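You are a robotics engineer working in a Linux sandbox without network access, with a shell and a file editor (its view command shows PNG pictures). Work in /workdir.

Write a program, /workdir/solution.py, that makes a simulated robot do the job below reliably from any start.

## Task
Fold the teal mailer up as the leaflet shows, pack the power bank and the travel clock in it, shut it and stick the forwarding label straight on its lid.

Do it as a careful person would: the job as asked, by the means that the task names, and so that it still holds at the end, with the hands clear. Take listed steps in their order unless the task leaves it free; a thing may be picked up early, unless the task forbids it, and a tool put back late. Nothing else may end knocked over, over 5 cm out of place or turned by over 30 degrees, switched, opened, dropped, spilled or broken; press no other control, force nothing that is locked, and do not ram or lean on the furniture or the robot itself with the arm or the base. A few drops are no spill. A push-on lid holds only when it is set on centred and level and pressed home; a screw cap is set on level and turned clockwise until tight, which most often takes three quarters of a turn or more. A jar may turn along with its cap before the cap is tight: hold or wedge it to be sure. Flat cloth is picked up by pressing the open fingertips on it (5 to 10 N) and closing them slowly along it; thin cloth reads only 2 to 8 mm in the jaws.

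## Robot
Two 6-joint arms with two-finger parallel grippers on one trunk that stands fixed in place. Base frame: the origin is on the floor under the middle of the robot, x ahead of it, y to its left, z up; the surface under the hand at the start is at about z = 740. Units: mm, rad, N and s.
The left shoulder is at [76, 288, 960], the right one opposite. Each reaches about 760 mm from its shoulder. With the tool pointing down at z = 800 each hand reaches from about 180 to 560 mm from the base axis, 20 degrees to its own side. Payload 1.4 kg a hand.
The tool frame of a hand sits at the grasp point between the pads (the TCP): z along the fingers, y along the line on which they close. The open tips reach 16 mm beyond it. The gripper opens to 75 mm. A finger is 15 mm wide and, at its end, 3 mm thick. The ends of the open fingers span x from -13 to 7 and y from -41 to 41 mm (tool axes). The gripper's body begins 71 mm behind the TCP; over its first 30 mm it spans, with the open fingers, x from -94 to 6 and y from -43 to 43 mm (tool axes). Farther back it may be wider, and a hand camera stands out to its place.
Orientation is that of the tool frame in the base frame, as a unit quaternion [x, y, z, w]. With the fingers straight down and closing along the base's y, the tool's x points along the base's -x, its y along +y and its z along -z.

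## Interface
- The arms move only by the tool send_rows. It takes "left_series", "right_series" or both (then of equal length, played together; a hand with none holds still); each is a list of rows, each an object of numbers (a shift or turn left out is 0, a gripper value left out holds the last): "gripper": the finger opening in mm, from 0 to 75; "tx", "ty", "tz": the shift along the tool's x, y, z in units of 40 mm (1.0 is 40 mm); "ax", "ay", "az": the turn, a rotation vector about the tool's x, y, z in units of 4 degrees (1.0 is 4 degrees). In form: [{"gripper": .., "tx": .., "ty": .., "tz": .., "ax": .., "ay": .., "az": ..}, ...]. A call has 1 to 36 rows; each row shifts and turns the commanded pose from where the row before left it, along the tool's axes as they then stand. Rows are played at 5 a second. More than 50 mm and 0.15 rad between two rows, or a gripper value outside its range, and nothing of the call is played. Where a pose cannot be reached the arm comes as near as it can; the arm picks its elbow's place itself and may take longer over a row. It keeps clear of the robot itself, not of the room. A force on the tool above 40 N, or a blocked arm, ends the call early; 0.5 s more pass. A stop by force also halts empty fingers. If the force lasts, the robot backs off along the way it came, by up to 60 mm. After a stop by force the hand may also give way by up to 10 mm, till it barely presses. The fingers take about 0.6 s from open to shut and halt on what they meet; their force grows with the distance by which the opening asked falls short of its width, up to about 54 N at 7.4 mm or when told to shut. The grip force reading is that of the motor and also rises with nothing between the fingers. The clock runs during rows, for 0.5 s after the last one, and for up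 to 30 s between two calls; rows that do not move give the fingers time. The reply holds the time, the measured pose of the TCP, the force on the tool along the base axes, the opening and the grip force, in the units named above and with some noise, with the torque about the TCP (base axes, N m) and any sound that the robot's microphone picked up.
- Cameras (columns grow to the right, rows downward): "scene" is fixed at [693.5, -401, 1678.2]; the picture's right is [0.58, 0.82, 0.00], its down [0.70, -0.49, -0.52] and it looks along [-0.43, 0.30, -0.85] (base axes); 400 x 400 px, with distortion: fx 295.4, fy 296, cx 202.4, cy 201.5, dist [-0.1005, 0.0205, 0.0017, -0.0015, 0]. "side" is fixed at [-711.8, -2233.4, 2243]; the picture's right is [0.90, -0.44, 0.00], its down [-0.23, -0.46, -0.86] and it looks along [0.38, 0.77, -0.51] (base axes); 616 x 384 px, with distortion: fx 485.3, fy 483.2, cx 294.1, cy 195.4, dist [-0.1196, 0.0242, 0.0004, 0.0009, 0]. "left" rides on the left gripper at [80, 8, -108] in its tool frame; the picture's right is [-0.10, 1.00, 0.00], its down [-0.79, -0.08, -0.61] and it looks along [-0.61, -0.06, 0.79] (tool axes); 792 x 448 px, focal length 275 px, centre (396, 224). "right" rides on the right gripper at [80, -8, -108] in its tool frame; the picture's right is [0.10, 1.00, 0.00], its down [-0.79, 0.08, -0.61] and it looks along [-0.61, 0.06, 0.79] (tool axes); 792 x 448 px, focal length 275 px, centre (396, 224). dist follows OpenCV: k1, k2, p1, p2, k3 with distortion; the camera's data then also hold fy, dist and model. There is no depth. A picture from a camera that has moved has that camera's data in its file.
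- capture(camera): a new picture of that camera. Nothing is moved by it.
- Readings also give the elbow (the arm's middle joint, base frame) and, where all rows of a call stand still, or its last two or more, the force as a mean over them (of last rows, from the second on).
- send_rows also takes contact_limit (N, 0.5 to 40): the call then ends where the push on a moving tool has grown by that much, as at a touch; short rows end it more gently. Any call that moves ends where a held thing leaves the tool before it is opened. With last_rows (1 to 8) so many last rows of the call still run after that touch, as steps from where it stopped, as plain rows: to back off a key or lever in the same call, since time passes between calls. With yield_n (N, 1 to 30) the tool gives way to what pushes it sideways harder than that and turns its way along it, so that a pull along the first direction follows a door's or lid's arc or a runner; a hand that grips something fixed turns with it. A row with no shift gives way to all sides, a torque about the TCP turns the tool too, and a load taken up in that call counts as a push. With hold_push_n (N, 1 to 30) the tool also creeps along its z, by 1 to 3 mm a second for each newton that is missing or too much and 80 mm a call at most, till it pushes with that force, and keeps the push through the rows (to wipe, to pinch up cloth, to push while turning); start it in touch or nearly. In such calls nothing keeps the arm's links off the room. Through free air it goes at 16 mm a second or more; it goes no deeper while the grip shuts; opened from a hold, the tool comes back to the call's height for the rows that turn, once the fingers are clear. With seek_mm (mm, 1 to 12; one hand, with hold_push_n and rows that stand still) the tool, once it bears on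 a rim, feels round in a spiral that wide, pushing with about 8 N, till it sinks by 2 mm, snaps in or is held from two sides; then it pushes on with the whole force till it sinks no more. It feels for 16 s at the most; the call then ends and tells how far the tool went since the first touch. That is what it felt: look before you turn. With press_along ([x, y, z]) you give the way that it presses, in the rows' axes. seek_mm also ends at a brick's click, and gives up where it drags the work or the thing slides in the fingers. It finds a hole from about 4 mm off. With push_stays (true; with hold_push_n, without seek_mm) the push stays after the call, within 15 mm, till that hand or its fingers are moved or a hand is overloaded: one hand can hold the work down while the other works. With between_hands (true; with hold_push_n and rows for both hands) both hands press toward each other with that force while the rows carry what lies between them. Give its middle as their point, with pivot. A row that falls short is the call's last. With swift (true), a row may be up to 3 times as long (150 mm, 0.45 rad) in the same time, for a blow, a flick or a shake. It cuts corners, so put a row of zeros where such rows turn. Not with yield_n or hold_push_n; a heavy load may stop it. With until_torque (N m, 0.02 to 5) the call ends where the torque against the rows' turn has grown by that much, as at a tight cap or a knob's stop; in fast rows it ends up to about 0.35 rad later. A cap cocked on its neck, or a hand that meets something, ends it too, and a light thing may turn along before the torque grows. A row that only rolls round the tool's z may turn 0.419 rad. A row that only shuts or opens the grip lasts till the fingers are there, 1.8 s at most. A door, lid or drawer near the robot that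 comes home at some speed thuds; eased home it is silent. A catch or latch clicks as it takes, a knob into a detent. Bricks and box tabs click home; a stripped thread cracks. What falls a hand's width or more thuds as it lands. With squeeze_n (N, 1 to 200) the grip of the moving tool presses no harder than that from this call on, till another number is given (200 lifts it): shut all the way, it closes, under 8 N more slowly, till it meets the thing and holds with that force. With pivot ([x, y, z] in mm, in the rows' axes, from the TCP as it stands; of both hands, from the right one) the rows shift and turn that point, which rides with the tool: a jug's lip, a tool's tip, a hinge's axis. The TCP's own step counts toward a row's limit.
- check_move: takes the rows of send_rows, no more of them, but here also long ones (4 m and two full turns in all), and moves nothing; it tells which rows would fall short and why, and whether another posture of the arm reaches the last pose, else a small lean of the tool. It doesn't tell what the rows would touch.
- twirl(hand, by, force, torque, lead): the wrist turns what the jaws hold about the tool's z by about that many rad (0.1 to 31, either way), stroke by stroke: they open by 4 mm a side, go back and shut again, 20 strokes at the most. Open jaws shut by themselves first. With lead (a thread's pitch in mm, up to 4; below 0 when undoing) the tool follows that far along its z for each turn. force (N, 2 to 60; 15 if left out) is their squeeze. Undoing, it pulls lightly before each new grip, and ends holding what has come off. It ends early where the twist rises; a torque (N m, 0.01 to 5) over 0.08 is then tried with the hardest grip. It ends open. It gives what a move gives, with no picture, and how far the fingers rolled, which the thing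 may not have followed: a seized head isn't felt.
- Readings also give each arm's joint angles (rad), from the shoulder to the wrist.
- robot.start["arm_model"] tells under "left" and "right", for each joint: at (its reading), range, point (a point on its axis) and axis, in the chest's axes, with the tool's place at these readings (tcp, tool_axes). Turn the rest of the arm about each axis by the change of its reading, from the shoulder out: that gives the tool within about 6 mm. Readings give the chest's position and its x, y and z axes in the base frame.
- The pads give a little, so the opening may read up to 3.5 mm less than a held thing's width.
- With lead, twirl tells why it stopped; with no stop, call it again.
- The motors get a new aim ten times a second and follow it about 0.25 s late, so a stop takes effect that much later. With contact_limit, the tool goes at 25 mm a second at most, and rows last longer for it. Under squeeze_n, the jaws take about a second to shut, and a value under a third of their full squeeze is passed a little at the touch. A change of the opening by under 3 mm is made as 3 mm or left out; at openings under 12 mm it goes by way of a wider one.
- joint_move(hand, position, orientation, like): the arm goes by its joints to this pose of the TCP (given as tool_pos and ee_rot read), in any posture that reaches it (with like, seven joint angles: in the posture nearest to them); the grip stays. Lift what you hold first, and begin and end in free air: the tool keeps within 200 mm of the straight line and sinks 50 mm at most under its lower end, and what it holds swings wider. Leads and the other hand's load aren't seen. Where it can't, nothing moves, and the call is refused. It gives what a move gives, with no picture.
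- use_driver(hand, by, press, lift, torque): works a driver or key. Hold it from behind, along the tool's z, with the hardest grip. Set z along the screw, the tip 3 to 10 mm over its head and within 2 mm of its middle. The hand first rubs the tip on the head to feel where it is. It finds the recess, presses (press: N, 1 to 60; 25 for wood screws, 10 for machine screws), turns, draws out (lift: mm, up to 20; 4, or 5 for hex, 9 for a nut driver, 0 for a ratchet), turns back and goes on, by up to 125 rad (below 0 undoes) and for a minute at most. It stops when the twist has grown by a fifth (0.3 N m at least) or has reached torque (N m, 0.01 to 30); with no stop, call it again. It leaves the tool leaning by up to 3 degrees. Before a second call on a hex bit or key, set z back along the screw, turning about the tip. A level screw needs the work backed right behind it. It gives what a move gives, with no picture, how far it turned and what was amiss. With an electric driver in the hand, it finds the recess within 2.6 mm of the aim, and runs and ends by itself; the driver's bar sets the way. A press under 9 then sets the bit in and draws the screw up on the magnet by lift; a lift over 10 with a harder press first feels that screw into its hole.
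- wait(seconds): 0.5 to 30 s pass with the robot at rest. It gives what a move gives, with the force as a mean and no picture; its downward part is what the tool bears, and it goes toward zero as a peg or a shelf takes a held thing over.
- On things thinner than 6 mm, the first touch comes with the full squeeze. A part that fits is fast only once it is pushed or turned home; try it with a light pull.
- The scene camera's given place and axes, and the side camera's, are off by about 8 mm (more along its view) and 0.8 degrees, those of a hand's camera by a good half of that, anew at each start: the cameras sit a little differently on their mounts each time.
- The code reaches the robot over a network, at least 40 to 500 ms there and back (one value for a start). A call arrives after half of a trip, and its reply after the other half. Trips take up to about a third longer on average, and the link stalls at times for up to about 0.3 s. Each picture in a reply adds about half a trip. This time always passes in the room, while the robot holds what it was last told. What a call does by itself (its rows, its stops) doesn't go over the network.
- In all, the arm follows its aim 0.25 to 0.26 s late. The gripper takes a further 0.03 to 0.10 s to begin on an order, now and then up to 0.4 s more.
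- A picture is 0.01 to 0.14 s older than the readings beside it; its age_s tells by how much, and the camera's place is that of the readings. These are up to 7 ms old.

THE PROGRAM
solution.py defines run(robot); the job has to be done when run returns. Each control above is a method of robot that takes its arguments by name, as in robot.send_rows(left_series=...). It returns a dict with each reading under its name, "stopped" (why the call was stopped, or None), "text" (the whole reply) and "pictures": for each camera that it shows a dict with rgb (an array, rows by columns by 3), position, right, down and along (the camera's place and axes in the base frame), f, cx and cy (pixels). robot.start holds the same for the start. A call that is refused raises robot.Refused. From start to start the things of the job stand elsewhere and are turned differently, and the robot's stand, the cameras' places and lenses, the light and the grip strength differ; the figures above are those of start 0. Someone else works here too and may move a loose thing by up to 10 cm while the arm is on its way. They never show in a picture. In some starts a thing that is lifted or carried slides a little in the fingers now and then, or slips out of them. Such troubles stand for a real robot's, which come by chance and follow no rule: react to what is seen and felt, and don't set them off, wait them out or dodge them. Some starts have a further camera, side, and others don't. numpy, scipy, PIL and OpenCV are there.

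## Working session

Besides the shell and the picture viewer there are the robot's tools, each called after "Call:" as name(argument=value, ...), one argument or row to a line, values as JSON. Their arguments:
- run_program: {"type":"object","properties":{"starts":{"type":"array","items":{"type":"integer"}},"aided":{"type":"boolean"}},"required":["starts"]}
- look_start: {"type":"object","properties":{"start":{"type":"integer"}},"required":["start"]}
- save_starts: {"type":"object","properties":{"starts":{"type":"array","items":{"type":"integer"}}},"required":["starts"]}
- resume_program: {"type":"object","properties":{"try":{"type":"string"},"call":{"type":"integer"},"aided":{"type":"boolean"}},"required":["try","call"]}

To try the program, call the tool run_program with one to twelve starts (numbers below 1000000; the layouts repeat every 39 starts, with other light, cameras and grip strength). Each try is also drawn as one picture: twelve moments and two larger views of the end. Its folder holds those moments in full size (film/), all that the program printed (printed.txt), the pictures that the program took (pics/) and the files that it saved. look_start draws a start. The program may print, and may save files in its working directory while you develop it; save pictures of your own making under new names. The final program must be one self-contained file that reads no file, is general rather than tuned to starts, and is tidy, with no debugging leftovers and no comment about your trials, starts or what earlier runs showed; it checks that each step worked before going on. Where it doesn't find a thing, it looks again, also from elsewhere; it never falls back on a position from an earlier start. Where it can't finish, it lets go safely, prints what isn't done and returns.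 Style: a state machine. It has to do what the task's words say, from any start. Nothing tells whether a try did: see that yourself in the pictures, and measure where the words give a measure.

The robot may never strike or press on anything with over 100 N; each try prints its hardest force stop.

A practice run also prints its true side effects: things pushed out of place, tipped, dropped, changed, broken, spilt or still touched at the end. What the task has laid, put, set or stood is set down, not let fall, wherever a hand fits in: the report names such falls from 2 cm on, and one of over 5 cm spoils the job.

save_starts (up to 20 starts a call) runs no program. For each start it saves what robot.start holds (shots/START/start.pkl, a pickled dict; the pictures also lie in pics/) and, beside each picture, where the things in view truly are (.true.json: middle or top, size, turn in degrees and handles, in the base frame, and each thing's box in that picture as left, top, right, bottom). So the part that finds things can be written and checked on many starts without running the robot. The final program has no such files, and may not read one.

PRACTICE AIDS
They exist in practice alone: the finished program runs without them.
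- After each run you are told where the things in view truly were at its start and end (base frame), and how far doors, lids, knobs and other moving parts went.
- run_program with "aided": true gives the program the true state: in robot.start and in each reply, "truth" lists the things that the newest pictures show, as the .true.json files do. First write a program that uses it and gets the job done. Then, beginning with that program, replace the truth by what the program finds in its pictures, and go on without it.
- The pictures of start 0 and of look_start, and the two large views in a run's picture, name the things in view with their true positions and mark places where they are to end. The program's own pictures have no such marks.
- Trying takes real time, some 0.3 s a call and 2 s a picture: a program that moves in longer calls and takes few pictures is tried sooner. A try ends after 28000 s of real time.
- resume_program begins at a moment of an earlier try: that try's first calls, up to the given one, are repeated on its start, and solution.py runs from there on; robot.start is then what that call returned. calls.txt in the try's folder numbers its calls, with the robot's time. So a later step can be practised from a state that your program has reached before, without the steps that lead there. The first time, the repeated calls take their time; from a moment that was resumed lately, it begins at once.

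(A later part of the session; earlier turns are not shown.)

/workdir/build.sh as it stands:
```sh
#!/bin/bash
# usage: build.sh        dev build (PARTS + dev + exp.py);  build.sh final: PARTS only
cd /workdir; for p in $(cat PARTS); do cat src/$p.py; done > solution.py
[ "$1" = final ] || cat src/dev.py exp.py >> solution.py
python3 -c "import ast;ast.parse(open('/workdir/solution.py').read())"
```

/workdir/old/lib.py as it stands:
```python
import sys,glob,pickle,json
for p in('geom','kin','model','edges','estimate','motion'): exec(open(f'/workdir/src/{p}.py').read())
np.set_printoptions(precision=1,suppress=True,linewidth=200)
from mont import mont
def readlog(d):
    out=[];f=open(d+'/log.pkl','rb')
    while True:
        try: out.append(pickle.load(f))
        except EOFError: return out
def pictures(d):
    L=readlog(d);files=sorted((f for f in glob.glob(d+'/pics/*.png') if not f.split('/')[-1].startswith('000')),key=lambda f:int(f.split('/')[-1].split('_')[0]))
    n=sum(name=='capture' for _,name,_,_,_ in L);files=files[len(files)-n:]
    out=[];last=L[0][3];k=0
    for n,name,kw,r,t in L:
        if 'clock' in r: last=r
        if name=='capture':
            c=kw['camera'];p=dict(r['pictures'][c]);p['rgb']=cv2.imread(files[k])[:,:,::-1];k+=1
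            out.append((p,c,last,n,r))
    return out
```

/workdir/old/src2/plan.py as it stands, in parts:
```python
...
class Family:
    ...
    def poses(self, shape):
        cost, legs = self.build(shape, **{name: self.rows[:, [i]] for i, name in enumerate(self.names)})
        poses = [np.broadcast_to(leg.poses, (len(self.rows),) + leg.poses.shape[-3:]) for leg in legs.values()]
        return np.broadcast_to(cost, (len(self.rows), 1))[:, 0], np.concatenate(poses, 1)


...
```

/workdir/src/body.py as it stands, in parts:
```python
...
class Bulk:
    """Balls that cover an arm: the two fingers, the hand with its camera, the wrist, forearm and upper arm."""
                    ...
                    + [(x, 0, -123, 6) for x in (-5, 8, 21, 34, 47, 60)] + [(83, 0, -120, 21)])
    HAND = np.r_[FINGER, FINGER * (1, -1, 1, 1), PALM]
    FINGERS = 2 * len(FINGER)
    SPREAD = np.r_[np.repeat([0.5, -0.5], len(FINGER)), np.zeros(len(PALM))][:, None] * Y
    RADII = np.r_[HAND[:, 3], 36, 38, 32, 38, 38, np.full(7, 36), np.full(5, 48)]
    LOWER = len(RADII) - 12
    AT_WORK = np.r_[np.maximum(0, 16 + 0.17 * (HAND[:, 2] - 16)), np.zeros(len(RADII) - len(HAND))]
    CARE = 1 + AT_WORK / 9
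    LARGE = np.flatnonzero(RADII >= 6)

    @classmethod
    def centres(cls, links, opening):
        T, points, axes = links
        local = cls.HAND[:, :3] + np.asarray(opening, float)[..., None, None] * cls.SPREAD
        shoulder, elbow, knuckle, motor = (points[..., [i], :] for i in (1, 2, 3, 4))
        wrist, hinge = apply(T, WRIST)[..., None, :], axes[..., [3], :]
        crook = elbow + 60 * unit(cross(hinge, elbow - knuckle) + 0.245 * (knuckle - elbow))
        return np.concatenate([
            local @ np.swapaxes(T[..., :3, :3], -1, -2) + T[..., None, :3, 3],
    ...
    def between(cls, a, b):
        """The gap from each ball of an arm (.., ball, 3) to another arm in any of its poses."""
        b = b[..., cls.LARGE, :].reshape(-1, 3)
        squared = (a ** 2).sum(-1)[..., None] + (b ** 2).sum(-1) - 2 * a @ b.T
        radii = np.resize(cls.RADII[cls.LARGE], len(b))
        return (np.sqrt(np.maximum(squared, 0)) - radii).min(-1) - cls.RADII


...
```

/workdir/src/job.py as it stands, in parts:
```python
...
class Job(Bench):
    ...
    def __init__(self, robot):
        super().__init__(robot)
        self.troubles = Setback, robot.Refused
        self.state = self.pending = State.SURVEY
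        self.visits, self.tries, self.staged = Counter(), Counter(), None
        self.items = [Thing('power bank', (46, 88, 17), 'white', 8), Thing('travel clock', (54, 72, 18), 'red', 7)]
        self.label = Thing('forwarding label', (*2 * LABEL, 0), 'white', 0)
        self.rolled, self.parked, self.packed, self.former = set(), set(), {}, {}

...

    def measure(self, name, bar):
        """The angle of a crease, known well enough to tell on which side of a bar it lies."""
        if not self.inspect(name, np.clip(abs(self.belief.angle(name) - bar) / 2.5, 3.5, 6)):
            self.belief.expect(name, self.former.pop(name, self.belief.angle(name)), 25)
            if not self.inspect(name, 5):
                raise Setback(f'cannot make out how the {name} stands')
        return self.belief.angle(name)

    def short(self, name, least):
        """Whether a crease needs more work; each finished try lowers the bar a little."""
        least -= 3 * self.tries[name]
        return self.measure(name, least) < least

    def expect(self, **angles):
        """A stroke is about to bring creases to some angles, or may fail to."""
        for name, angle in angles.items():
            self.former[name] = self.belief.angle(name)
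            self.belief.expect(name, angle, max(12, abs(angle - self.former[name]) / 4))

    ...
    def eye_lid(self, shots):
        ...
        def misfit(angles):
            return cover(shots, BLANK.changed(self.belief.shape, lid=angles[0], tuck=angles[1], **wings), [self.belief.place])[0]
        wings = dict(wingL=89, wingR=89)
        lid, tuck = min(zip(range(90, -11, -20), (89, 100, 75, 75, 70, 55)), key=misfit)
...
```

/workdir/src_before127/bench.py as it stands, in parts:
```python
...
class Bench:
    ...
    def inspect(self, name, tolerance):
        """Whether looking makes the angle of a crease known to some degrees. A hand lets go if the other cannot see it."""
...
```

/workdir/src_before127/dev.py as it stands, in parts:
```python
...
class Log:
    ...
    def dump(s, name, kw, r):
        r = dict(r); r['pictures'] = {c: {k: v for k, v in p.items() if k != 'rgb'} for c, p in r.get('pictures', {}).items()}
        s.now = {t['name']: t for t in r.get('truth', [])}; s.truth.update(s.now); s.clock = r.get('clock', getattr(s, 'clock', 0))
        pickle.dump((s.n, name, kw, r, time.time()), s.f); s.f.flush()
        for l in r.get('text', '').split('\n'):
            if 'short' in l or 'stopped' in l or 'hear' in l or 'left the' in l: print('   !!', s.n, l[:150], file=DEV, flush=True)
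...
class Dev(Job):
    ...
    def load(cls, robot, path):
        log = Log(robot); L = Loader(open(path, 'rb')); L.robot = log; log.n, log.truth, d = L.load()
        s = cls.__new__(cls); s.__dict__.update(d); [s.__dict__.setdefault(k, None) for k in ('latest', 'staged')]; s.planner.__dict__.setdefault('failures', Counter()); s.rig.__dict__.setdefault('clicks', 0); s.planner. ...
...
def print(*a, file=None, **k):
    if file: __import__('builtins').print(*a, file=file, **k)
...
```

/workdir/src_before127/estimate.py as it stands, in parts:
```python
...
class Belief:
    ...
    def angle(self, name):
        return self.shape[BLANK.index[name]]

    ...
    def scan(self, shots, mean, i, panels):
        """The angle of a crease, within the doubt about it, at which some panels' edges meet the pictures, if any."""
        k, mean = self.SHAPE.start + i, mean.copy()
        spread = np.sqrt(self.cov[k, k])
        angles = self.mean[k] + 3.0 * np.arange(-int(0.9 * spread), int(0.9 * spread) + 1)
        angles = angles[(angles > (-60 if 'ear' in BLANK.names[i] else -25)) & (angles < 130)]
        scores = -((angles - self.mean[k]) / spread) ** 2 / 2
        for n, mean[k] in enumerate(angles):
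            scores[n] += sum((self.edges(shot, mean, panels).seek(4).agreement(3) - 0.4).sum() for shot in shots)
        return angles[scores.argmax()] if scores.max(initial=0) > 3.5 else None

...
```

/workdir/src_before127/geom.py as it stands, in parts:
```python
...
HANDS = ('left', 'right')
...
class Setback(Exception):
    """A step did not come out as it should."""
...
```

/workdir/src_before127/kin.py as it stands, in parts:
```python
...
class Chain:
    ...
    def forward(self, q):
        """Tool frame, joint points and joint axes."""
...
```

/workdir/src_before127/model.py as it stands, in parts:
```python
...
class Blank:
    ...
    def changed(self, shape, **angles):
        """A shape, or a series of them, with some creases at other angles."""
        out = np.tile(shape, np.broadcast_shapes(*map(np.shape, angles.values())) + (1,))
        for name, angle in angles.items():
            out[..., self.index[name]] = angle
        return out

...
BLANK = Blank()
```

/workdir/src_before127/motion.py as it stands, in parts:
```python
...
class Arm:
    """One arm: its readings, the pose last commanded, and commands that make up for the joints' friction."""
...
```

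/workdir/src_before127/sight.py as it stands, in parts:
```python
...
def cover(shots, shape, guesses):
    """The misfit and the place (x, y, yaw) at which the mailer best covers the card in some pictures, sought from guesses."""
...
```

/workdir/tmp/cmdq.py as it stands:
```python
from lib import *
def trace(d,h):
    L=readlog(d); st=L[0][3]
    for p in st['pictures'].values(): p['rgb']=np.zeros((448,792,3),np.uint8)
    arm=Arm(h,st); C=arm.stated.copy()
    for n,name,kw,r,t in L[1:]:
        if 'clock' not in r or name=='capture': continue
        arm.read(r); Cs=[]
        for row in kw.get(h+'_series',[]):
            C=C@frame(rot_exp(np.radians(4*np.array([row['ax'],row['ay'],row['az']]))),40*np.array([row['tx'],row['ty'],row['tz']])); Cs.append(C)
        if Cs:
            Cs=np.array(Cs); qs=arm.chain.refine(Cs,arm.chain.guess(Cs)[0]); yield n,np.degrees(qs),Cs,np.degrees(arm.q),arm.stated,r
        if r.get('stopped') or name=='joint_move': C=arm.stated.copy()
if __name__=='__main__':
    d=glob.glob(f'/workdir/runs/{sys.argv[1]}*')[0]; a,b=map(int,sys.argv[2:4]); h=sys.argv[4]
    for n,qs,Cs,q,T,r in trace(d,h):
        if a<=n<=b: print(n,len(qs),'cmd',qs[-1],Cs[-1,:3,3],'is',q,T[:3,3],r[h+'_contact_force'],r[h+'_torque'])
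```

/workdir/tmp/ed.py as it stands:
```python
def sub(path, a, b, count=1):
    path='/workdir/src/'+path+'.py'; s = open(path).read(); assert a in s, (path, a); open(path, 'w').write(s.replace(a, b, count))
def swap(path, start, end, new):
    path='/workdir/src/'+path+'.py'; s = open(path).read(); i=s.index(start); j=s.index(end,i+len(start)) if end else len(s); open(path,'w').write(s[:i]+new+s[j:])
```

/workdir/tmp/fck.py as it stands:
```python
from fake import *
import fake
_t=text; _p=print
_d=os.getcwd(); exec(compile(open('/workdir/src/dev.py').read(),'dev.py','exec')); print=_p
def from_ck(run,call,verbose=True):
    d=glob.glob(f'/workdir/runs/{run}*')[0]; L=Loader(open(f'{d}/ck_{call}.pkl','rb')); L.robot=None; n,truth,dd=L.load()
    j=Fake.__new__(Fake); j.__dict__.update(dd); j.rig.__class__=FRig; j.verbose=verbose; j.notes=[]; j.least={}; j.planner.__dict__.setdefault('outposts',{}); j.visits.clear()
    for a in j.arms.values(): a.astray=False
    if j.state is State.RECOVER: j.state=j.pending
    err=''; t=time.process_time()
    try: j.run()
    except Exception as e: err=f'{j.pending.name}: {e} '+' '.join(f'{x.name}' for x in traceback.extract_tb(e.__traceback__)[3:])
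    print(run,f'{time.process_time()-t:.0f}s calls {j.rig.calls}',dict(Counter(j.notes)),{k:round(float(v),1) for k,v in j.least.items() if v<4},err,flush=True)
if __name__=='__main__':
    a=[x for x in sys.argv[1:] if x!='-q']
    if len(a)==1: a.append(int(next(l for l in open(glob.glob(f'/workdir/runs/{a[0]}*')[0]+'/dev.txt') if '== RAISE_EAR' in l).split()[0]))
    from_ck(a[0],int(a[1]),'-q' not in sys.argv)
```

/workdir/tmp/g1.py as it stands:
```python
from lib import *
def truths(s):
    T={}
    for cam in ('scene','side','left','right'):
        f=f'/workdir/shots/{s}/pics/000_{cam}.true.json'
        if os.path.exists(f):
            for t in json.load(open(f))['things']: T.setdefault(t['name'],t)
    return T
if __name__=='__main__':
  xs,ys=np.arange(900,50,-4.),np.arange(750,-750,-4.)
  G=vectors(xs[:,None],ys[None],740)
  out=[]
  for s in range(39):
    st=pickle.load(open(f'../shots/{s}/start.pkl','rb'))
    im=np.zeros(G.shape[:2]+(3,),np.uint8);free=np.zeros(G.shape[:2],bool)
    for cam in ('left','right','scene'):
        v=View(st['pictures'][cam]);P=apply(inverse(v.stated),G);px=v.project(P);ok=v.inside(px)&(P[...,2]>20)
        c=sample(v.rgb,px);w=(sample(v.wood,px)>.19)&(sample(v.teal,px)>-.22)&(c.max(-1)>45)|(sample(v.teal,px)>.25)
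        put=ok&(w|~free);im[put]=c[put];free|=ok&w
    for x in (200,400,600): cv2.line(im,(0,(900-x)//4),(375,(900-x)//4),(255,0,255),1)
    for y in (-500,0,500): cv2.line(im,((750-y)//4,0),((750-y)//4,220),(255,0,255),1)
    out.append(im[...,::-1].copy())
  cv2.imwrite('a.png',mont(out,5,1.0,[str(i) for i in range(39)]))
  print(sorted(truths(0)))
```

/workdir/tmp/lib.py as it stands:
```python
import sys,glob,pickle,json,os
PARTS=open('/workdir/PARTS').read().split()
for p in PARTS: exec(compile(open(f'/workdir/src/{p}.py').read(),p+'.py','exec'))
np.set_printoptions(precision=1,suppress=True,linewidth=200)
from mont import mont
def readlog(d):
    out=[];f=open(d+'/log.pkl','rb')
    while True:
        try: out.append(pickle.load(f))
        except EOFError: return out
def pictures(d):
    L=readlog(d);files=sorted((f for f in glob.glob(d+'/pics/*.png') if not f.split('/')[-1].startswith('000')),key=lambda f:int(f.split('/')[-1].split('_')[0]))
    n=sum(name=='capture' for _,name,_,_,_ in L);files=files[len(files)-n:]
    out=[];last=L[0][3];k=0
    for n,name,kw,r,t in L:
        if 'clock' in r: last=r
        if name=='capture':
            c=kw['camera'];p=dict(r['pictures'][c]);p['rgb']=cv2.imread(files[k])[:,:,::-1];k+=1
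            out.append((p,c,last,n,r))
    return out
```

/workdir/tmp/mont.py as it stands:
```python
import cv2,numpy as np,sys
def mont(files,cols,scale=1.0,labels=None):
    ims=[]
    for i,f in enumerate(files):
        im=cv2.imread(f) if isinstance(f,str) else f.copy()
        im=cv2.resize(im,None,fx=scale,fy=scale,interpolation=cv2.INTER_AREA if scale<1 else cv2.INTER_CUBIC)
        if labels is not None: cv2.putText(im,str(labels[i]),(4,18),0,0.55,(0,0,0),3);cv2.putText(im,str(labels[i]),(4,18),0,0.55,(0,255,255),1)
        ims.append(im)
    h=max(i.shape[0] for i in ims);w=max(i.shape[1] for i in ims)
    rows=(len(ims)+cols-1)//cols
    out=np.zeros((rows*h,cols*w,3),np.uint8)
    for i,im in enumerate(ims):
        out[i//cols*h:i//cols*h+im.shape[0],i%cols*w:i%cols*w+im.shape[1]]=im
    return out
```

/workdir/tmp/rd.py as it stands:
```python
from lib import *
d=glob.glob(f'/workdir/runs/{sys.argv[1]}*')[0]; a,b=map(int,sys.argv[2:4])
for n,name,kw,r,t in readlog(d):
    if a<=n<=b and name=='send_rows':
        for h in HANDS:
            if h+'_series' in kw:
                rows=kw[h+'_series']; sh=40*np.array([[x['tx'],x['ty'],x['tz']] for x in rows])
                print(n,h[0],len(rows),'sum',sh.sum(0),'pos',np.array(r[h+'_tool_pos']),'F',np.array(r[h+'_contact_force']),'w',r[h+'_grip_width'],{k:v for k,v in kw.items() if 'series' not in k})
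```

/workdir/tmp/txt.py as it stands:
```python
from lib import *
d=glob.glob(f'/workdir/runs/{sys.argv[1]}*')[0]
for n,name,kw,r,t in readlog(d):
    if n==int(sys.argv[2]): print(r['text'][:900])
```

```bash
cd /workdir/tmp; export OMP_NUM_THREADS=1; python3 - <<'E'
from ed import *
swap('job',"    def measure(self, name, bar):","    def short(self",'''    def measure(self, name, bar):
        """The angle of a crease, known well enough to tell on which side of a bar it lies."""
        if self.inspect(name, np.clip(abs(self.belief.angle(name) - bar) / 2.5, 3.5, 6)):
            return self.belief.angle(name)
        for guess in self.outcomes.get(name, [self.belief.angle(name)]):
            self.belief.expect(name, guess, 25)
            if self.inspect(name, 5):
                return self.belief.angle(name)
        raise Setback(f'cannot make out how the {name} stands')

''')
sub('job','''            self.former[name] = self.belief.angle(name)
            self.belief.expect(name, angle, max(12, abs(angle - self.former[name]) / 4))''','''            self.outcomes[name] = self.belief.angle(name), angle
            self.belief.expect(name, angle, max(12, np.ptp(self.outcomes[name]) / 4))''')
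sub('job','self.packed, self.former =','self.packed, self.outcomes =')
sub('estimate',"""angles = angles[(angles > (-60 if 'ear' in BLANK.names[i] else -25)) & (angles < 130)]""","""least, most = (-60, 102) if 'ear' in BLANK.names[i] else (-25, 120)
        angles = angles[(angles > least) & (angles < most)]""")
E
grep -n "former" ../src/*.py
cat > arm1.py <<'E'
from cmdq import *
import re
np.set_printoptions(suppress=True,precision=0,linewidth=200)
bad=[];good=[]
for d in sorted(glob.glob('/workdir/runs/12[1356]_start*')):
    if not os.path.isdir(d): continue
    L=readlog(d); st=L[0][3]
    for p in st['pictures'].values(): p['rgb']=np.zeros((448,792,3),np.uint8)
    ch={h:Arm(h,st).chain for h in HANDS}
    tr={h:{n:(qs,r) for n,qs,Cs,q,S,r in trace(d,h)} for h in HANDS}
    last={}
    for n in sorted(set(tr['left'])|set(tr['right'])):
        B={}
        for h in HANDS:
            if n in tr[h]:
                qs,r=tr[h][n]; B[h]=Bulk.centres(ch[h].forward(np.radians(qs)),r[h+'_grip_width']); last[h]=B[h][-1:]
            elif h in last: B[h]=last[h]
        if len(B)<2: continue
        k=max(len(b) for b in B.values()); a,b=(np.broadcast_to(B[h],(k,77,3)) for h in HANDS)
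        m=re.search(r"\(row (\d+): the arm would meet the other arm; short by ([\d.]+)",r['text'])
        if 'short by' in r['text'] and not m: continue
        if m: rows=[int(m[1])-1]
        else: rows=range(k-1,-1,-3)
        for i in rows:
            g=np.linalg.norm(a[i][:,None]-b[i],axis=-1)-Bulk.RADII[:,None]-Bulk.RADII
            if m: 
                o=np.argsort(g.ravel())[:5]; print(d[-11:],n,m[0][-50:],[(tuple(int(v) for v in np.unravel_index(x,g.shape)),int(g.ravel()[x])) for x in o]); bad.append((a[i],b[i]))
            elif g.min()<45: good.append((a[i],b[i],d[-11:],n))
pickle.dump((bad,good),open('arm1.pkl','wb'))
G=sorted([((g:=np.linalg.norm(a[:,None]-b,axis=-1)-Bulk.RADII[:,None]-Bulk.RADII).min(),tuple(int(v) for v in np.unravel_index(g.argmin(),g.shape)),d,n) for a,b,d,n in good]); print(len(G))
seen=set()
for g in G:
    if (g[2],g[1]) not in seen and len(seen)<30: seen.add((g[2],g[1])); print(int(g[0]),*g[1:])
E
python3 arm1.py; cd ..; awk '$1>=100 && $1<=140 || $2>=100 && $2<=140' runs/126_start89/dev.txt | cut -c1-190
```

```text
125_start63 712 3: the arm would meet the other arm; short by 14.0 [((61, 66), 39), ((61, 67), 41), ((31, 70), 42), ((61, 65), 47), ((31, 71), 48)]
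126_start77 932 15: the arm would meet the other arm; short by 6.0 [((70, 18), 39), ((70, 20), 41), ((67, 31), 41), ((70, 19), 42), ((69, 22), 44)]
126_start96 588 4: the arm would meet the other arm; short by 12.0 [((67, 61), 20), ((66, 61), 25), ((68, 61), 27), ((70, 38), 37), ((65, 61), 42)]
2745
-17 (9, 47) 126_start77 1160
-14 (1, 47) 126_start77 1161
-13 (3, 47) 126_start77 1161
-12 (6, 47) 126_start77 1161
-8 (36, 59) 126_start89 283
-6 (59, 61) 125_start63 288
-5 (10, 59) 123_start43 276
-4 (61, 59) 125_start66 263
-4 (12, 47) 126_start77 1159
-3 (38, 13) 125_start67 316
0 (37, 59) 126_start96 222
0 (38, 13) 123_start62 336
1 (38, 38) 121_start83 265
1 (37, 59) 126_start89 282
1 (38, 13) 126_start67 257
1 (38, 59) 126_start96 218
2 (13, 59) 123_start43 277
2 (38, 13) 125_start45 257
3 (38, 13) 123_start56 287
4 (38, 38) 123_start68 347
4 (38, 38) 121_start87 246
4 (61, 59) 126_start77 564
5 (38, 59) 126_start92 238
5 (38, 13) 123_start71 326
5 (38, 61) 121_start54 518
5 (38, 13) 125_start75 253
5 (38, 31) 125_start67 314
6 (38, 13) 125_start74 312
6 (52, 59) 125_start76 229
6 (38, 31) 123_start62 335
108   look l 241 0.95 [ 393.3  -81.2 -116. ] d[-8. -5. -1.] feL=22(18)
108 == RAISE_EAR cpu 28 clock 266
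108 == RAISE_FRONT cpu 28 clock 266
108  take r x=80 y=0 facing=150 lean=10 m=16
111   look r 196 0.97 [ 394.2  -80.4 -116. ] d[-7. -4. -1.] feL=22
114  stroke l side=1 lean=40 along=98 slope=45 middle=0 last=0 m=11
116   look l 233 0.94 [ 393.1  -80.7 -116. ] d[-8. -5. -1.] feL=19
   !! 122 stopped in row 2 (right hand): the force on the tool passed its limit at 40 N (the readings are from after the stop); the commanded pose is now the me
122 XX a move ended early: stopped in row 2 (right hand): the force on the tool passed its limit at 40 N (the readings are from after the stop); the commanded pose is now the measured one ra
123   spy at trouble [402.0, -76.0, 741.0] -115.0 0 feL=43 
123 == RECOVER cpu 29 clock 296
```

```bash
cd /workdir/tmp; export OMP_NUM_THREADS=1; cat > arm2.py <<'E'
from cmdq import *
np.set_printoptions(suppress=True,precision=0,linewidth=200)
bad,good=pickle.load(open('arm1.pkl','rb'))
def fore(a,b):
    g=np.linalg.norm(a[:,None]-b,axis=-1)-Bulk.RADII[:,None]-Bulk.RADII
    return min(g[65:72].min(),g[:,65:72].min())
def straight(a,b):
    out=[]
    for p,q in ((a,b),(b,a)):
        elbow=p[-1]; kn=(p[63]+p[64])/2; line=np.linspace(elbow,kn,14)
        out.append((np.linalg.norm(line[:,None]-q,axis=-1)-Bulk.RADII).min())
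    return min(out)
print([(round(fore(a,b)),round(straight(a,b))) for a,b in bad])
G=sorted((round(fore(a,b)),round(straight(a,b)),d,n) for a,b,d,n in good); print(G[:40])
print(sorted(G,key=lambda g:g[1])[:40])
E
python3 arm2.py; python3 rd.py 126_start89 116 123; python3 cmdq.py 126_start89 108 123 right;  python3 cmdq.py 126_start89 116 123 left; python3 txt.py 126_start89 122 | head -8
```

```text
[(39, 86), (39, 78), (20, 64)]
[(16, 57, '125_start63', 711), (19, 60, '125_start63', 711), (21, 70, '125_start63', 707), (22, 61, '121_start85', 627), (22, 61, '121_start85', 628), (22, 74, '126_start96', 586), (22, 74, '126_start96', 587), (23, 64, '125_start63', 707), (23, 74, '125_start63', 705), (23, 74, '125_start63', 706), (23, 74, '126_start96', 586), (24, 63, '126_start96', 591), (24, 63, '126_start96', 592), (25, 65, '121_start85', 625), (25, 74, '125_start63', 705), (25, 76, '121_start85', 623), (25, 76, '121_start85', 624), (26, 47, '125_start73', 487), (26, 64, '125_start63', 709), (26, 72, '121_start85', 625), (27, 68, '21_start127', 602), (27, 77, '121_start85', 623), (29, 69, '126_start96', 593), (29, 76, '21_start127', 598), (30, 70, '21_start127', 598), (30, 80, '21_start127', 596), (30, 80, '21_start127', 597), (31, 70, '21_start127', 602), (32, 49, '125_start73', 487), (32, 56, '123_start61', 72), (32, 81, '21_start127', 596), (33, 73, '121_start85', 629), (33, 73, '21_start127', 600), (33, 79, '126_start96', 586), (34, 54, '123_start78', 91), (34, 79, '125_start63', 705), (35, 60, '123_start78', 91), (35, 77, '126_start96', 593), (36, 57, '125_start76', 511), (36, 66, '123_start78', 91)]
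[(26, 47, '125_start73', 487), (39, 48, '123_start61', 72), (32, 49, '125_start73', 487), (34, 54, '123_start78', 91), (32, 56, '123_start61', 72), (16, 57, '125_start63', 711), (36, 57, '125_start76', 511), (19, 60, '125_start63', 711), (35, 60, '123_start78', 91), (57, 60, '123_start61', 72), (22, 61, '121_start85', 627), (22, 61, '121_start85', 628), (41, 61, '123_start78', 92), (43, 61, '125_start73', 489), (41, 62, '125_start61', 74), (42, 62, '123_start78', 91), (24, 63, '126_start96', 591), (24, 63, '126_start96', 592), (38, 63, '21_start127', 51), (23, 64, '125_start63', 707), (26, 64, '125_start63', 709), (25, 65, '121_start85', 625), (36, 66, '123_start78', 91), (36, 67, '21_start127', 51), (27, 68, '21_start127', 602), (42, 68, '121_start54', 747), (29, 69, '126_start96', 593), (37, 69, '125_start73', 487), (21, 70, '125_start63', 707), (30, 70, '21_start127', 598), (31, 70, '21_start127', 602), (38, 70, '125_start63', 709), (44, 70, '121_start54', 747), (40, 71, '123_start78', 91), (40, 71, '125_start61', 74), (26, 72, '121_start85', 625), (33, 73, '121_start85', 629), (33, 73, '21_start127', 600), (45, 73, '121_start55', 591), (45, 73, '121_start55', 592)]
117 l 5 sum [ 9.5 31.6 17.6] pos [363.5 110.3 767.8] F [-2.  -0.3  2.5] w 36.0 {}
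118 l 3 sum [-10.4 -11.3  -0.3] pos [366.3 108.1 770.1] F [-0.2 -0.9 -2.2] w 36.0 {}
119 l 3 sum [ 6.   0.1 -2.1] pos [366.9 107.8 770.7] F [ 2.2 -0.6 -3.3] w 36.0 {}
120 l 3 sum [ 6.5  0.9 -1.5] pos [365.2 107.7 770.2] F [ 1.5 -0.6 -3.9] w 36.0 {}
121 l 6 sum [ 12.7 -10.1  17.7] pos [354.7  85.5 770.4] F [1.6 1.5 1.7] w 36.0 {}
122 l 4 sum [ -7.  -11.3  -1.7] pos [355.6  82.7 776.8] F [-1.3 -0.6  1.1] w 2.0 {}
110 16 cmd [ 25.2  25.2 113.7  37.2 101.   78.4] [ 369.3 -142.9  808.3] is [ 24.6  24.5 114.3  37.6 100.2  77.3] [ 364.9 -146.2  810. ] [-2.4, -2.2, 1.1] [-0.02, 0.07, 0.03]
112 5 cmd [ 25.3  31.1 117.4  29.  101.   78.6] [ 360.8 -146.1  763. ] is [ 24.8  30.3 116.5  30.1 100.3  77.7] [ 364.9 -145.6  770.7] [0.7, -0.7, 1.9] [-0.01, 0.08, 0.05]
113 9 cmd [ 25.3  33.4 118.8  28.1 101.6  78.5] [ 347.5 -154.5  746.1] is [ 24.9  31.7 117.2  28.1 100.3  77.9] [ 363.1 -145.8  760.3] [1.6, -0.1, 8.2] [0.2, 0.0, 0.01]
114 5 cmd [ 25.3  33.8 119.3  27.1 101.6  78.6] [ 346.5 -154.9  742.7] is [ 24.9  31.6 117.6  27.6 100.3  78. ] [ 363.1 -145.7  760. ] [2.2, -0.8, 11.2] [0.21, -0.09, 0.02]
117 5 cmd [ 11.3  36.5 141.5 -40.4  45.4  19.9] [366.6 108.8 767.7] is [ 11.4  35.6 142.  -39.4  46.2  20.1] [363.5 110.3 767.8] [-2.0, -0.3, 2.5] [0.02, 0.1, 0.08]
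118 3 cmd [ 11.9  34.5 141.3 -40.7  45.2  20.9] [372.1 102.7 780.7] is [ 11.5  35.6 141.6 -39.6  46.   20.3] [366.3 108.1 770.1] [-0.2, -0.9, -2.2] [0.06, 0.02, 0.02]
119 3 cmd [ 11.9  34.4 142.3 -40.9  45.2  20.9] [366.2 104.  778.8] is [ 11.6  35.6 141.7 -40.1  46.   20.4] [366.9 107.8 770.7] [2.2, -0.6, -3.3] [0.06, -0.01, 0.02]
120 3 cmd [ 11.9  34.3 142.5 -39.1  45.2  20.9] [360.3 105.2 775.8] is [ 11.6  35.5 141.8 -39.7  46.   20.3] [365.2 107.7 770.2] [1.5, -0.6, -3.9] [0.04, -0.12, 0.03]
121 6 cmd [ 17.   36.  144.  -45.4  50.2  25.6] [351.9  84.1 767.7] is [ 16.4  35.6 143.4 -44.3  49.2  24.7] [354.7  85.5 770.4] [1.6, 1.5, 1.7] [0.03, 0.06, -0.05]
122 4 cmd [ 17.8  33.4 144.4 -45.   50.8  26.4] [354.1  78.8 779.8] is [ 16.5  34.9 143.8 -45.2  48.8  26.2] [355.6  82.7 776.8] [-1.3, -0.6, 1.1] [0.0, -0.03, 0.01]
clock: 296.1
left_tool_pos: [355.6, 82.7, 776.8]
left_ee_rot: [0.066, 0.868, -0.436, 0.227]
left_contact_force: [-1.3, -0.6, 1.1]
left_torque: [0.0, -0.03, 0.01]
left_grip_width: 2.0
left_gripper_force: 59.3
left_joint angles: [0.288, 0.606, 0.0, 2.508, -0.787, 0.852, 0.459]
```

```bash
cd /workdir/tmp; export OMP_NUM_THREADS=1; python3 - <<'E'
from ed import *
sub('job',"""            return cover(shots, BLANK.changed(self.belief.shape, lid=angles[0], tuck=angles[1], **wings), [self.belief.place])[0]
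""","""            shape = BLANK.changed(self.belief.shape, lid=angles[0], tuck=angles[1], **wings)
            return cover(shots, shape, [self.belief.place])[0] * (1.04 if angles[0] == 90 else 1)
""")
sub('body',"""    LARGE = np.flatnonzero(RADII >= 6)
""","""    LARGE = np.flatnonzero(RADII >= 6)
    ALOOF = RADII + np.r_[np.zeros(LOWER), np.full(7, 22), np.zeros(5)]
""")
sub('body',"""        radii = np.resize(cls.RADII[cls.LARGE], len(b))
        return (np.sqrt(np.maximum(squared, 0)) - radii).min(-1) - cls.RADII""","""        radii = np.resize(cls.ALOOF[cls.LARGE], len(b))
        return (np.sqrt(np.maximum(squared, 0)) - radii).min(-1) - cls.ALOOF""")
sub('body','''"""The gap from each ball of an arm (.., ball, 3) to another arm in any of its poses."""''','''"""The gap from each ball of an arm (.., ball, 3) to another arm in any of its poses; forearms keep more aloof."""''')
E
cat fake.py | head -80; cat lib.py | head -20
```

```text
from g1 import *
import time, traceback
class FLens(Lens):
    def __init__(s,p):
        Lens.__init__(s,p); s.k=list(p.get('dist',[0]*5))
    def project(s,P):
        f=P[...,:2]/np.maximum(P[...,2:],1); r=np.minimum((f**2).sum(-1,keepdims=True),1.5)
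        return f*(1+s.k[0]*r+s.k[1]*r*r)*s.focal+s.centre
class FShot:
    def __init__(s,p):
        s.lens=FLens(p); s.camera=frame(np.array([p['right'],p['down'],p['along']]).T,p['position']); s.image=np.ascontiguousarray(p['rgb'][...,:3])
    def hidden(s,P): return np.zeros(P.shape[:-1],bool)
def ground(job,st):
    g=Ground([FShot(p) for p in st['pictures'].values()],job.belief.box()@BLANK.frames(job.belief.shape),job.planner.blocks.values())
    free=g.room>0
    free[:int((470-60)/6),:int((580+780)/6)]=True
    g.room=6*ndimage.distance_transform_edt(ndimage.binary_fill_holes(free)); g.right=(0,min(np.polyval(g.right,450),-520)); g.near=(0,min(np.polyval(g.near,0),310)); return g
class FRig(Rig):
    calls=rows=shots=0
    def play(s,moves,rest=0,**o):
        s.calls+=1
        for h,(c,op) in moves.items():
            a=s.arms[h]; st=a.even(c,op); s.rows+=len(st)+rest; a.q=a.q_command=st[-1][0]; a.width=a.opening=st[-1][1]
        return True
    def pause(s,t): pass
    def shot(s,h): s.shots+=1; return Shot(s.arms[h],s.arms[h].q,[a.balls[0] for a in s.arms.values()])
Arm.commands=lambda s,path,forces=None,point=None: np.array(path).reshape(-1,6)
Thing.stays=lambda s,*a:True
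class Robot:
    class Refused(Exception): pass
def text(st): return st.hand[0]+' '+' '.join(f'{k}={v[0]:.0f}' for k,v in st.values.items())+f' m={st.margin:.0f}' if st else '-'
RESULT=dict(front_earL=24)
class Fake(Job):
    def review(s): s.overview()
    def __init__(s,n,verbose):
        r=Robot(); r.start=st=pickle.load(open(f'/workdir/shots/{n}/start.pkl','rb')); Job.__init__(s,r); s.rig.__class__=FRig; s.verbose=verbose; s.notes=[]; s.n=n
        s.T=T=truths(n); m=T['teal mailer']; s.belief.put((*m['centre'][:2],m['yaw']),1,1)
        for i in s.items:
            t=T[i.name]; i.pose=frame(rot_z(t['yaw']),(*t['centre'][:2],TABLE_Z)); s.planner.blocks[i.name]=i.block
        l,f=T['forwarding label'],T.get('label feeder')
        away=np.subtract(l['centre'],f['centre']) if f else rot_z(l['yaw']-90)[:,0]
        yaw=max((l['yaw']+k for k in (90,270)),key=lambda a:rot_z(a)[:2,0]@away[:2])
        s.label.pose=frame(rot_z(yaw),(*l['centre'][:2],FEEDER_TOP)); s.planner.blocks['feeder']=Block(s.label.pose@frame(None,(-49,0,-38)),(60,60,38))
        s.planner.ground=ground(s,st); s.state=State.RAISE_EAR; s.least={}
        for h in HANDS: s.rig.move(h,frame(DOWN,s.HOME*(1,SIDE[h],1)),WIDE)
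    def say(s,*a):
        if s.verbose: print(*a)
    def step(s,state):
        s.say('==',state.name,f'{time.process_time():.0f}s',s.rig.calls); s.pending=state; s.visits[state]+=1
        if state.name==os.environ.get('STOP'): return State.DONE
        if s.visits[state]>14: raise Setback('loop')
        return getattr(s,state.name.lower())()
    def notice(s,*a): return True
    def inspect(s,*a): return True
    def shut_on(s,*a): pass
    def check_load(s): pass
    def seat(s,st): s.rig.clicks=2; Job.seat(s,st)
    def spot(s,t,shots): s.planner.blocks.setdefault(t.name,t.block) if t is not s.label else 0; return True
    def inside(s,item,shot):
        x=-SLOT if not s.packed else SLOT; s.packed[item.name]=np.array([(x+d,0,17) for d in range(-20,20)]); return True
    def see_label(s,pose,hinge=None):
        s.gaze('right',pose[:3,3],215); return np.eye(4)
    def expect(s,**k):
        for n,a in k.items(): s.belief.expect(n,81 if n=='back' and a==86 else a,1)
    def choose(s,*a):
        st=Job.choose(s,*a); s.say('  stroke',text(st)); s.least[s.pending.name]=min(s.least.get(s.pending.name,99),st.margin); return st
    def take(s,hold):
        if not hold.same(s.hold): s.say('  take',text(hold)); s.notes.append('t')
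        Job.take(s,hold)
    def carry(s,p,*a): b=s.belief.place; s.notes.append('s'); Job.carry(s,p,*a); s.say('  carry',b,p,s.belief.place)
    def drag(s,p): b=s.belief.place; s.notes.append('d'); Job.drag(s,p); s.say('  drag',b,p,s.belief.place)
    def set_aside(s):
        i=s.loads['right'].thing; Job.set_aside(s); s.say('  parked',i.name,i.pose[:2,3]); s.notes.append('P')
    def peel_for(s,p,pl):
        r=Job.peel_for(s,p,pl); s.say('  peel',pl,round(r[0],1),text(r[1])); s.least['peel']=r[1].margin if r[1] else -9; return r
    def grasp(s,*a):
        st=Job.grasp(s,*a); s.say('  grasp',a[0].name,text(st[1])); return st
def one(n,verbose=False):
    t=time.process_time(); j=Fake(n,verbose); err=''
    try: j.run()
import sys,glob,pickle,json,os
PARTS=open('/workdir/PARTS').read().split()
for p in PARTS: exec(compile(open(f'/workdir/src/{p}.py').read(),p+'.py','exec'))
np.set_printoptions(precision=1,suppress=True,linewidth=200)
from mont import mont
def readlog(d):
    out=[];f=open(d+'/log.pkl','rb')
    while True:
        try: out.append(pickle.load(f))
        except EOFError: return out
def pictures(d):
    L=readlog(d);files=sorted((f for f in glob.glob(d+'/pics/*.png') if not f.split('/')[-1].startswith('000')),key=lambda f:int(f.split('/')[-1].split('_')[0]))
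    n=sum(name=='capture' for _,name,_,_,_ in L);files=files[len(files)-n:]
    out=[];last=L[0][3];k=0
    for n,name,kw,r,t in L:
        if 'clock' in r: last=r
        if name=='capture':
            c=kw['camera'];p=dict(r['pictures'][c]);p['rgb']=cv2.imread(files[k])[:,:,::-1];k+=1
            out.append((p,c,last,n,r))
    return out
```

```bash
cd /workdir/tmp; export OMP_NUM_THREADS=1; sed -i 's/s.planner.__dict__.setdefault(.outposts.,{}); j.visits/XX/' fck.py; sed -i "s/j.planner.__dict__.setdefault('outposts',{});/j.planner.__dict__.setdefault('outposts',{}); j.__dict__.setdefault('outcomes',{});/" fck.py; (for r in 126_start96 125_start63 121_start85 126_start89; do timeout 250 python3 fck.py -q $r; done > f1.txt 2>&1 &  for r in 126_start77 121_start127 125_start73 123_start61; do timeout 250 python3 fck.py -q $r; done > f2.txt 2>&1; wait); cat f1.txt f2.txt
```

```text
126_start96 130s calls 416 {'P': 1, 'd': 4, 't': 18, 's': 10} {'FOLD_BACK': 2.8} 
125_start63 92s calls 405 {'P': 1, 'd': 2, 't': 18, 's': 9} {} 
121_start85 118s calls 436 {'P': 2, 'd': 4, 't': 19, 's': 10} {'RAISE_FRONT': 2.8, 'FOLD_BACK': 3.3} 
126_start89 112s calls 446 {'P': 2, 'd': 6, 't': 19, 's': 10} {'FOLD_BACK': 1.7} 
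126_start77 119s calls 434 {'P': 2, 'd': 4, 't': 19, 's': 9} {} 
121_start127 132s calls 426 {'d': 7, 't': 17, 's': 10, 'P': 1} {'FOLD_EARS': 2.7} 
125_start73 90s calls 405 {'P': 1, 'd': 2, 't': 18, 's': 9} {} 
123_start61 157s calls 446 {'P': 2, 'd': 4, 't': 19, 's': 11} {} 
```

```bash
cd /workdir; ./build.sh; cat exp.py
```

```text
STOP=[]; Dev.SPY=['SHUT']; PATIENCE=6
```

Call:
run_program(
  starts=[136,143,135,167,155,147,142,164,158,130,137,161],
  aided=true,
)

```text
start 136: the program ran to its end; ended at 1911 s after 857 calls; force stops 0; side effects: none; picture: runs/127_start136/film.png
truly, at the start (base frame, mm): teal mailer middle [400.0, 108.0, 741.0], turned 175.0 degrees; power bank middle [579.0, -174.0, 748.0], turned -86.0 degrees; teal mailer inside top [399.0, 104.0, 743.0], turned 175.0 degrees; travel clock middle [351.0, -274.0, 749.0], turned -131.0 degrees; forwarding label middle [551.0, 350.0, 815.0], turned -109.0 degrees; teal mailer right outer wall middle [280.0, 119.0, 741.0], turned to -0.0 degrees (shut 90.0, open 0.0); teal mailer right wall top middle [245.0, 122.0, 741.0], turned to -0.0 degrees (shut 90.0, open 0.0); teal mailer right front ear middle [298.0, 204.0, 741.0], turned to -0.0 degrees (shut 90.0, open 0.0); teal mailer right inner wall middle [211.0, 125.0, 741.0], turned to -0.0 degrees (shut 90.0, open 0.0); teal mailer right back ear middle [282.0, 31.0, 741.0], turned to 0.0 degrees (shut 90.0, open 0.0); teal mailer front wall middle [408.0, 195.0, 741.0], turned to 0.0 degrees (shut 90.0, open 0.0); teal mailer back wall middle [392.0, 20.0, 741.0], turned to -0.0 degrees (shut 90.0, open 0.0); teal mailer right lid wing middle [284.0, -57.0, 741.0], turned to 0.0 degrees (shut 90.0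, open 0.0); teal mailer lid middle [384.0, -66.0, 741.0], turned to 0.0 degrees (shut 90.0, open 0.0); teal mailer tuck flap middle [376.0, -148.0, 741.0], turned to 0.0 degrees (shut 90.0, open 0.0); teal mailer left front ear middle [517.0, 184.0, 741.0], turned to -0.0 degrees (shut 90.0, open 0.0)
truly, at the end (base frame, mm): teal mailer middle [433.0, 4.0, 741.0], turned -133.0 degrees; power bank middle [460.0, 22.0, 751.0], turned -135.0 degrees; teal mailer inside top [436.0, 1.0, 743.0], turned -133.0 degrees; travel clock middle [418.0, -27.0, 752.0], turned -133.0 degrees; forwarding label middle [418.0, -6.0, 804.0], turned -135.0 degrees; teal mailer right wall top middle [375.0, -58.0, 805.0], turned to 82.5 degrees (shut 90.0, open 0.0); teal mailer right back ear middle [397.0, -79.0, 771.0], turned to 89.5 degrees (shut 90.0, open 0.0); teal mailer right outer wall middle [372.0, -61.0, 773.0], turned to 89.6 degrees (shut 90.0, open 0.0); teal mailer right inner wall middle [377.0, -56.0, 774.0], turned to 96.8 degrees (shut 90.0, open 0.0); teal mailer right lid wing middle [381.0, -53.0, 779.0], turned to 89.1 degrees (shut 90.0, open 0.0); teal mailer right front ear middle [352.0, -37.0, 772.0], turned to 89.5 degrees (shut 90.0, open 0.0); teal mailer front wall middle [391.0, 43.0, 773.0], turned to 89.4 degrees (shut 90.0, open 0.0); teal mailer tuck flap middle [394.0, 41.0, 772.0], turned to 88.2 degrees (shut 90.0, open 0.0); teal mailer left front ear middle [468.0, 88.0, 772.0], turned to 89.5 degrees (shut 90.0, open 0.0); teal mailer left wall top middle [491.0, 66.0, 805.0], turned to 83.7 degrees (shut 90.0, open 0.0); label feeder middle [595.0, 334.0, 777.0], turned -109.0 degrees
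truly, parts that move: teal mailer right outer wall turns from 90 (shut) to 0 (open) degrees: -0 at the start, -0 to 90.4 on the way, 89.6 at the end; teal mailer right wall top turns from 90 (shut) to 0 (open) degrees: -0 at the start, -0.2 to 99.1 on the way, 82.5 at the end; teal mailer right front ear turns from 90 (shut) to 0 (open) degrees: -0 at the start, -52.8 to 166.3 on the way, 89.5 at the end; teal mailer right inner wall turns from 90 (shut) to 0 (open) degrees: -0 at the start, -0 to 109.9 on the way, 96.8 at the end; teal mailer right back ear turns from 90 (shut) to 0 (open) degrees: 0 at the start, -28 to 154.5 on the way, 89.5 at the end; teal mailer front wall turns from 90 (shut) to 0 (open) degrees: 0 at the start, 0 to 154.8 on the way, 89.4 at the end; teal mailer back wall turns from 90 (shut) to 0 (open) degrees: -0 at the start, -3.9 to 148.5 on the way, 91 at the end; teal mailer right lid wing turns from 90 (shut) to 0 (open) degrees: 0 at the start, 0 to 172 on the way, 89.1 at the end

start 143: the program ran to its end; ended at 2005 s after 792 calls; force stops 0; side effects: none; picture: runs/127_start143/film.png
truly, at the start (base frame, mm): teal mailer middle [529.0, -103.0, 741.0], turned 110.0 degrees; power bank middle [565.0, -385.0, 748.0], turned -141.0 degrees; teal mailer inside top [525.0, -104.0, 743.0], turned 110.0 degrees; travel clock middle [416.0, -341.0, 749.0], turned -21.0 degrees; forwarding label middle [394.0, 299.0, 815.0], turned -92.0 degrees; teal mailer tuck flap middle [287.0, -189.0, 741.0], turned to -0.0 degrees (shut 90.0, open 0.0); teal mailer lid middle [365.0, -161.0, 741.0], turned to 0.0 degrees (shut 90.0, open 0.0); teal mailer left lid wing middle [398.0, -256.0, 741.0], turned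 to 0.0 degrees (shut 90.0, open 0.0); teal mailer right lid wing middle [331.0, -67.0, 741.0], turned to 0.0 degrees (shut 90.0, open 0.0); teal mailer right back ear middle [411.0, -28.0, 741.0], turned to 0.0 degrees (shut 90.0, open 0.0); teal mailer back wall middle [446.0, -132.0, 741.0], turned to -0.0 degrees (shut 90.0, open 0.0); teal mailer left back ear middle [484.0, -235.0, 741.0], turned to 0.0 degrees (shut 90.0, open 0.0); teal mailer right inner wall middle [466.0, 75.0, 741.0], turned to 0.0 degrees (shut 90.0, open 0.0); teal mailer right wall top middle [477.0, 43.0, 741.0], turned to 0.0 degrees (shut 90.0, open 0.0); teal mailer right outer wall middle [489.0, 10.0, 741.0], turned to -0.0 degrees (shut 90.0, open 0.0); teal mailer left outer wall middle [569.0, -216.0, 741.0], turned to -0.0 degrees (shut 90.0, open 0.0)
truly, at the end (base frame, mm): teal mailer middle [428.0, 13.0, 741.0], turned -131.0 degrees; power bank middle [448.0, 30.0, 751.0], turned -131.0 degrees; teal mailer inside top [431.0, 10.0, 743.0], turned -131.0 degrees; travel clock middle [410.0, -20.0, 752.0], turned -131.0 degrees; forwarding label middle [417.0, 3.0, 804.0], turned -131.0 degrees; label feeder middle [428.0, 300.0, 777.0], turned -92.0 degrees; teal mailer right wall top middle [372.0, -52.0, 805.0], turned to 83.1 degrees (shut 90.0, open 0.0); teal mailer right back ear middle [396.0, -72.0, 771.0], turned to 89.5 degrees (shut 90.0, open 0.0); teal mailer right outer wall middle [370.0, -54.0, 773.0], turned to 89.6 degrees (shut 90.0, open 0.0); teal mailer right inner wall middle [375.0, -49.0, 774.0], turned to 96.2 degrees (shut 90.0, open 0.0); teal mailer right lid wing middle [379.0, -46.0, 779.0], turned to 91.4 degrees (shut 90.0, open 0.0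); teal mailer right front ear middle [348.0, -31.0, 772.0], turned to 89.5 degrees (shut 90.0, open 0.0); teal mailer front wall middle [385.0, 50.0, 773.0], turned to 89.5 degrees (shut 90.0, open 0.0); teal mailer tuck flap middle [387.0, 48.0, 772.0], turned to 88.1 degrees (shut 90.0, open 0.0); teal mailer left front ear middle [459.0, 98.0, 772.0], turned to 89.5 degrees (shut 90.0, open 0.0); teal mailer left wall top middle [484.0, 77.0, 805.0], turned to 82.7 degrees (shut 90.0, open 0.0)
truly, parts that move: teal mailer tuck flap turns from 90 (shut) to 0 (open) degrees: -0 at the start, -0 to 122.2 on the way, 88.1 at the end; teal mailer lid turns from 90 (shut) to 0 (open) degrees: 0 at the start, -27.2 to 91.5 on the way, 91.5 at the end; teal mailer left lid wing turns from 90 (shut) to 0 (open) degrees: 0 at the start, 0 to 164 on the way, 89.5 at the end; teal mailer right lid wing turns from 90 (shut) to 0 (open) degrees: 0 at the start, 0 to 167.9 on the way, 91.4 at the end; teal mailer right back ear turns from 90 (shut) to 0 (open) degrees: 0 at the start, -28.1 to 160 on the way, 89.5 at the end; teal mailer back wall turns from 90 (shut) to 0 (open) degrees: -0 at the start, -4.1 to 148.6 on the way, 90.9 at the end; teal mailer left back ear turns from 90 (shut) to 0 (open) degrees: 0 at the start, -29.3 to 156.2 on the way, 89.5 at the end; teal mailer right inner wall turns from 90 (shut) to 0 (open) degrees: 0 at the start, -0.1 to 111.1 on the way, 96.2 at the end

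start 135: the program ran to its end; ended at 2129 s after 960 calls; force stops 0; side effects: none; picture: runs/127_start135/film.png
truly, at the start (base frame, mm): teal mailer middle [365.0, 21.0, 741.0], turned -35.0 degrees; power bank middle [504.0, -402.0, 748.0], turned -60.0 degrees; teal mailer inside top [367.0, 24.0, 743.0], turned -35.0 degrees; travel clock middle [326.0, -241.0, 749.0], turned -143.0 degrees; forwarding label middle [293.0, 383.0, 815.0], turned -120.0 degrees; teal mailer left outer wall middle [266.0, 89.0, 741.0], turned to -0.0 degrees (shut 90.0, open 0.0); teal mailer left back ear middle [324.0, 155.0, 741.0], turned to 0.0 degrees (shut 90.0, open 0.0); teal mailer left wall top middle [237.0, 109.0, 741.0], turned to 0.0 degrees (shut 90.0, open 0.0); teal mailer back wall middle [415.0, 94.0, 741.0], turned to -0.0 degrees (shut 90.0, open 0.0); teal mailer left inner wall middle [209.0, 129.0, 741.0], turned to 0.0 degrees (shut 90.0, open 0.0); teal mailer right front ear middle [406.0, -113.0, 741.0], turned to -0.0 degrees (shut 90.0, open 0.0); teal mailer left front ear middle [225.0, 12.0, 741.0], turned to -0.0 degrees (shut 90.0, open 0.0); teal mailer left lid wing middle [382.0, 222.0, 741.0], turned to 0.0 degrees (shut 90.0, open 0.0); teal mailer front wall middle [315.0, -51.0, 741.0], turned to 0.0 degrees (shut 90.0, open 0.0); teal mailer lid middle [464.0, 165.0, 741.0], turned to 0.0 degrees (shut 90.0, open 0.0); teal mailer right outer wall middle [464.0, -47.0, 741.0], turned to -0.0 degrees (shut 90.0, open 0.0)
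truly, at the end (base frame, mm): teal mailer middle [435.0, 20.0, 741.0], turned -131.0 degrees; power bank middle [462.0, 40.0, 751.0], turned -131.0 degrees; travel clock middle [422.0, -9.0, 752.0], turned -131.0 degrees; forwarding label middle [421.0, 14.0, 804.0], turned -131.0 degrees; label feeder middle [335.0, 360.0, 777.0], turned -120.0 degrees; teal mailer right wall top middle [379.0, -44.0, 805.0], turned to 82.7 degrees (shut 90.0, open 0.0); teal mailer right outer wall middle [377.0, -46.0, 773.0], turned to 89.6 degrees (shut 90.0, open 0.0); teal mailer right inner wall middle [382.0, -41.0, 774.0], turned to 96.6 degrees (shut 90.0, open 0.0); teal mailer right front ear middle [355.0, -23.0, 772.0], turned to 89.5 degrees (shut 90.0, open 0.0); teal mailer front wall middle [392.0, 58.0, 773.0], turned to 89.4 degrees (shut 90.0, open 0.0); teal mailer tuck flap middle [395.0, 56.0, 772.0], turned to 88.1 degrees (shut 90.0, open 0.0); teal mailer left front ear middle [467.0, 105.0, 772.0], turned to 89.5 degrees (shut 90.0, open 0.0); teal mailer left wall top middle [491.0, 84.0, 805.0], turned to 82.4 degrees (shut 90.0, open 0.0); teal mailer left lid wing middle [487.0, 77.0, 779.0], turned to 90.4 degrees (shut 90.0, open 0.0); teal mailer left inner wall middle [489.0, 81.0, 774.0], turned to 96.9 degrees (shut 90.0, open 0.0); teal mailer left outer wall middle [494.0, 87.0, 773.0], turned to 89.6 degrees (shut 90.0, open 0.0)
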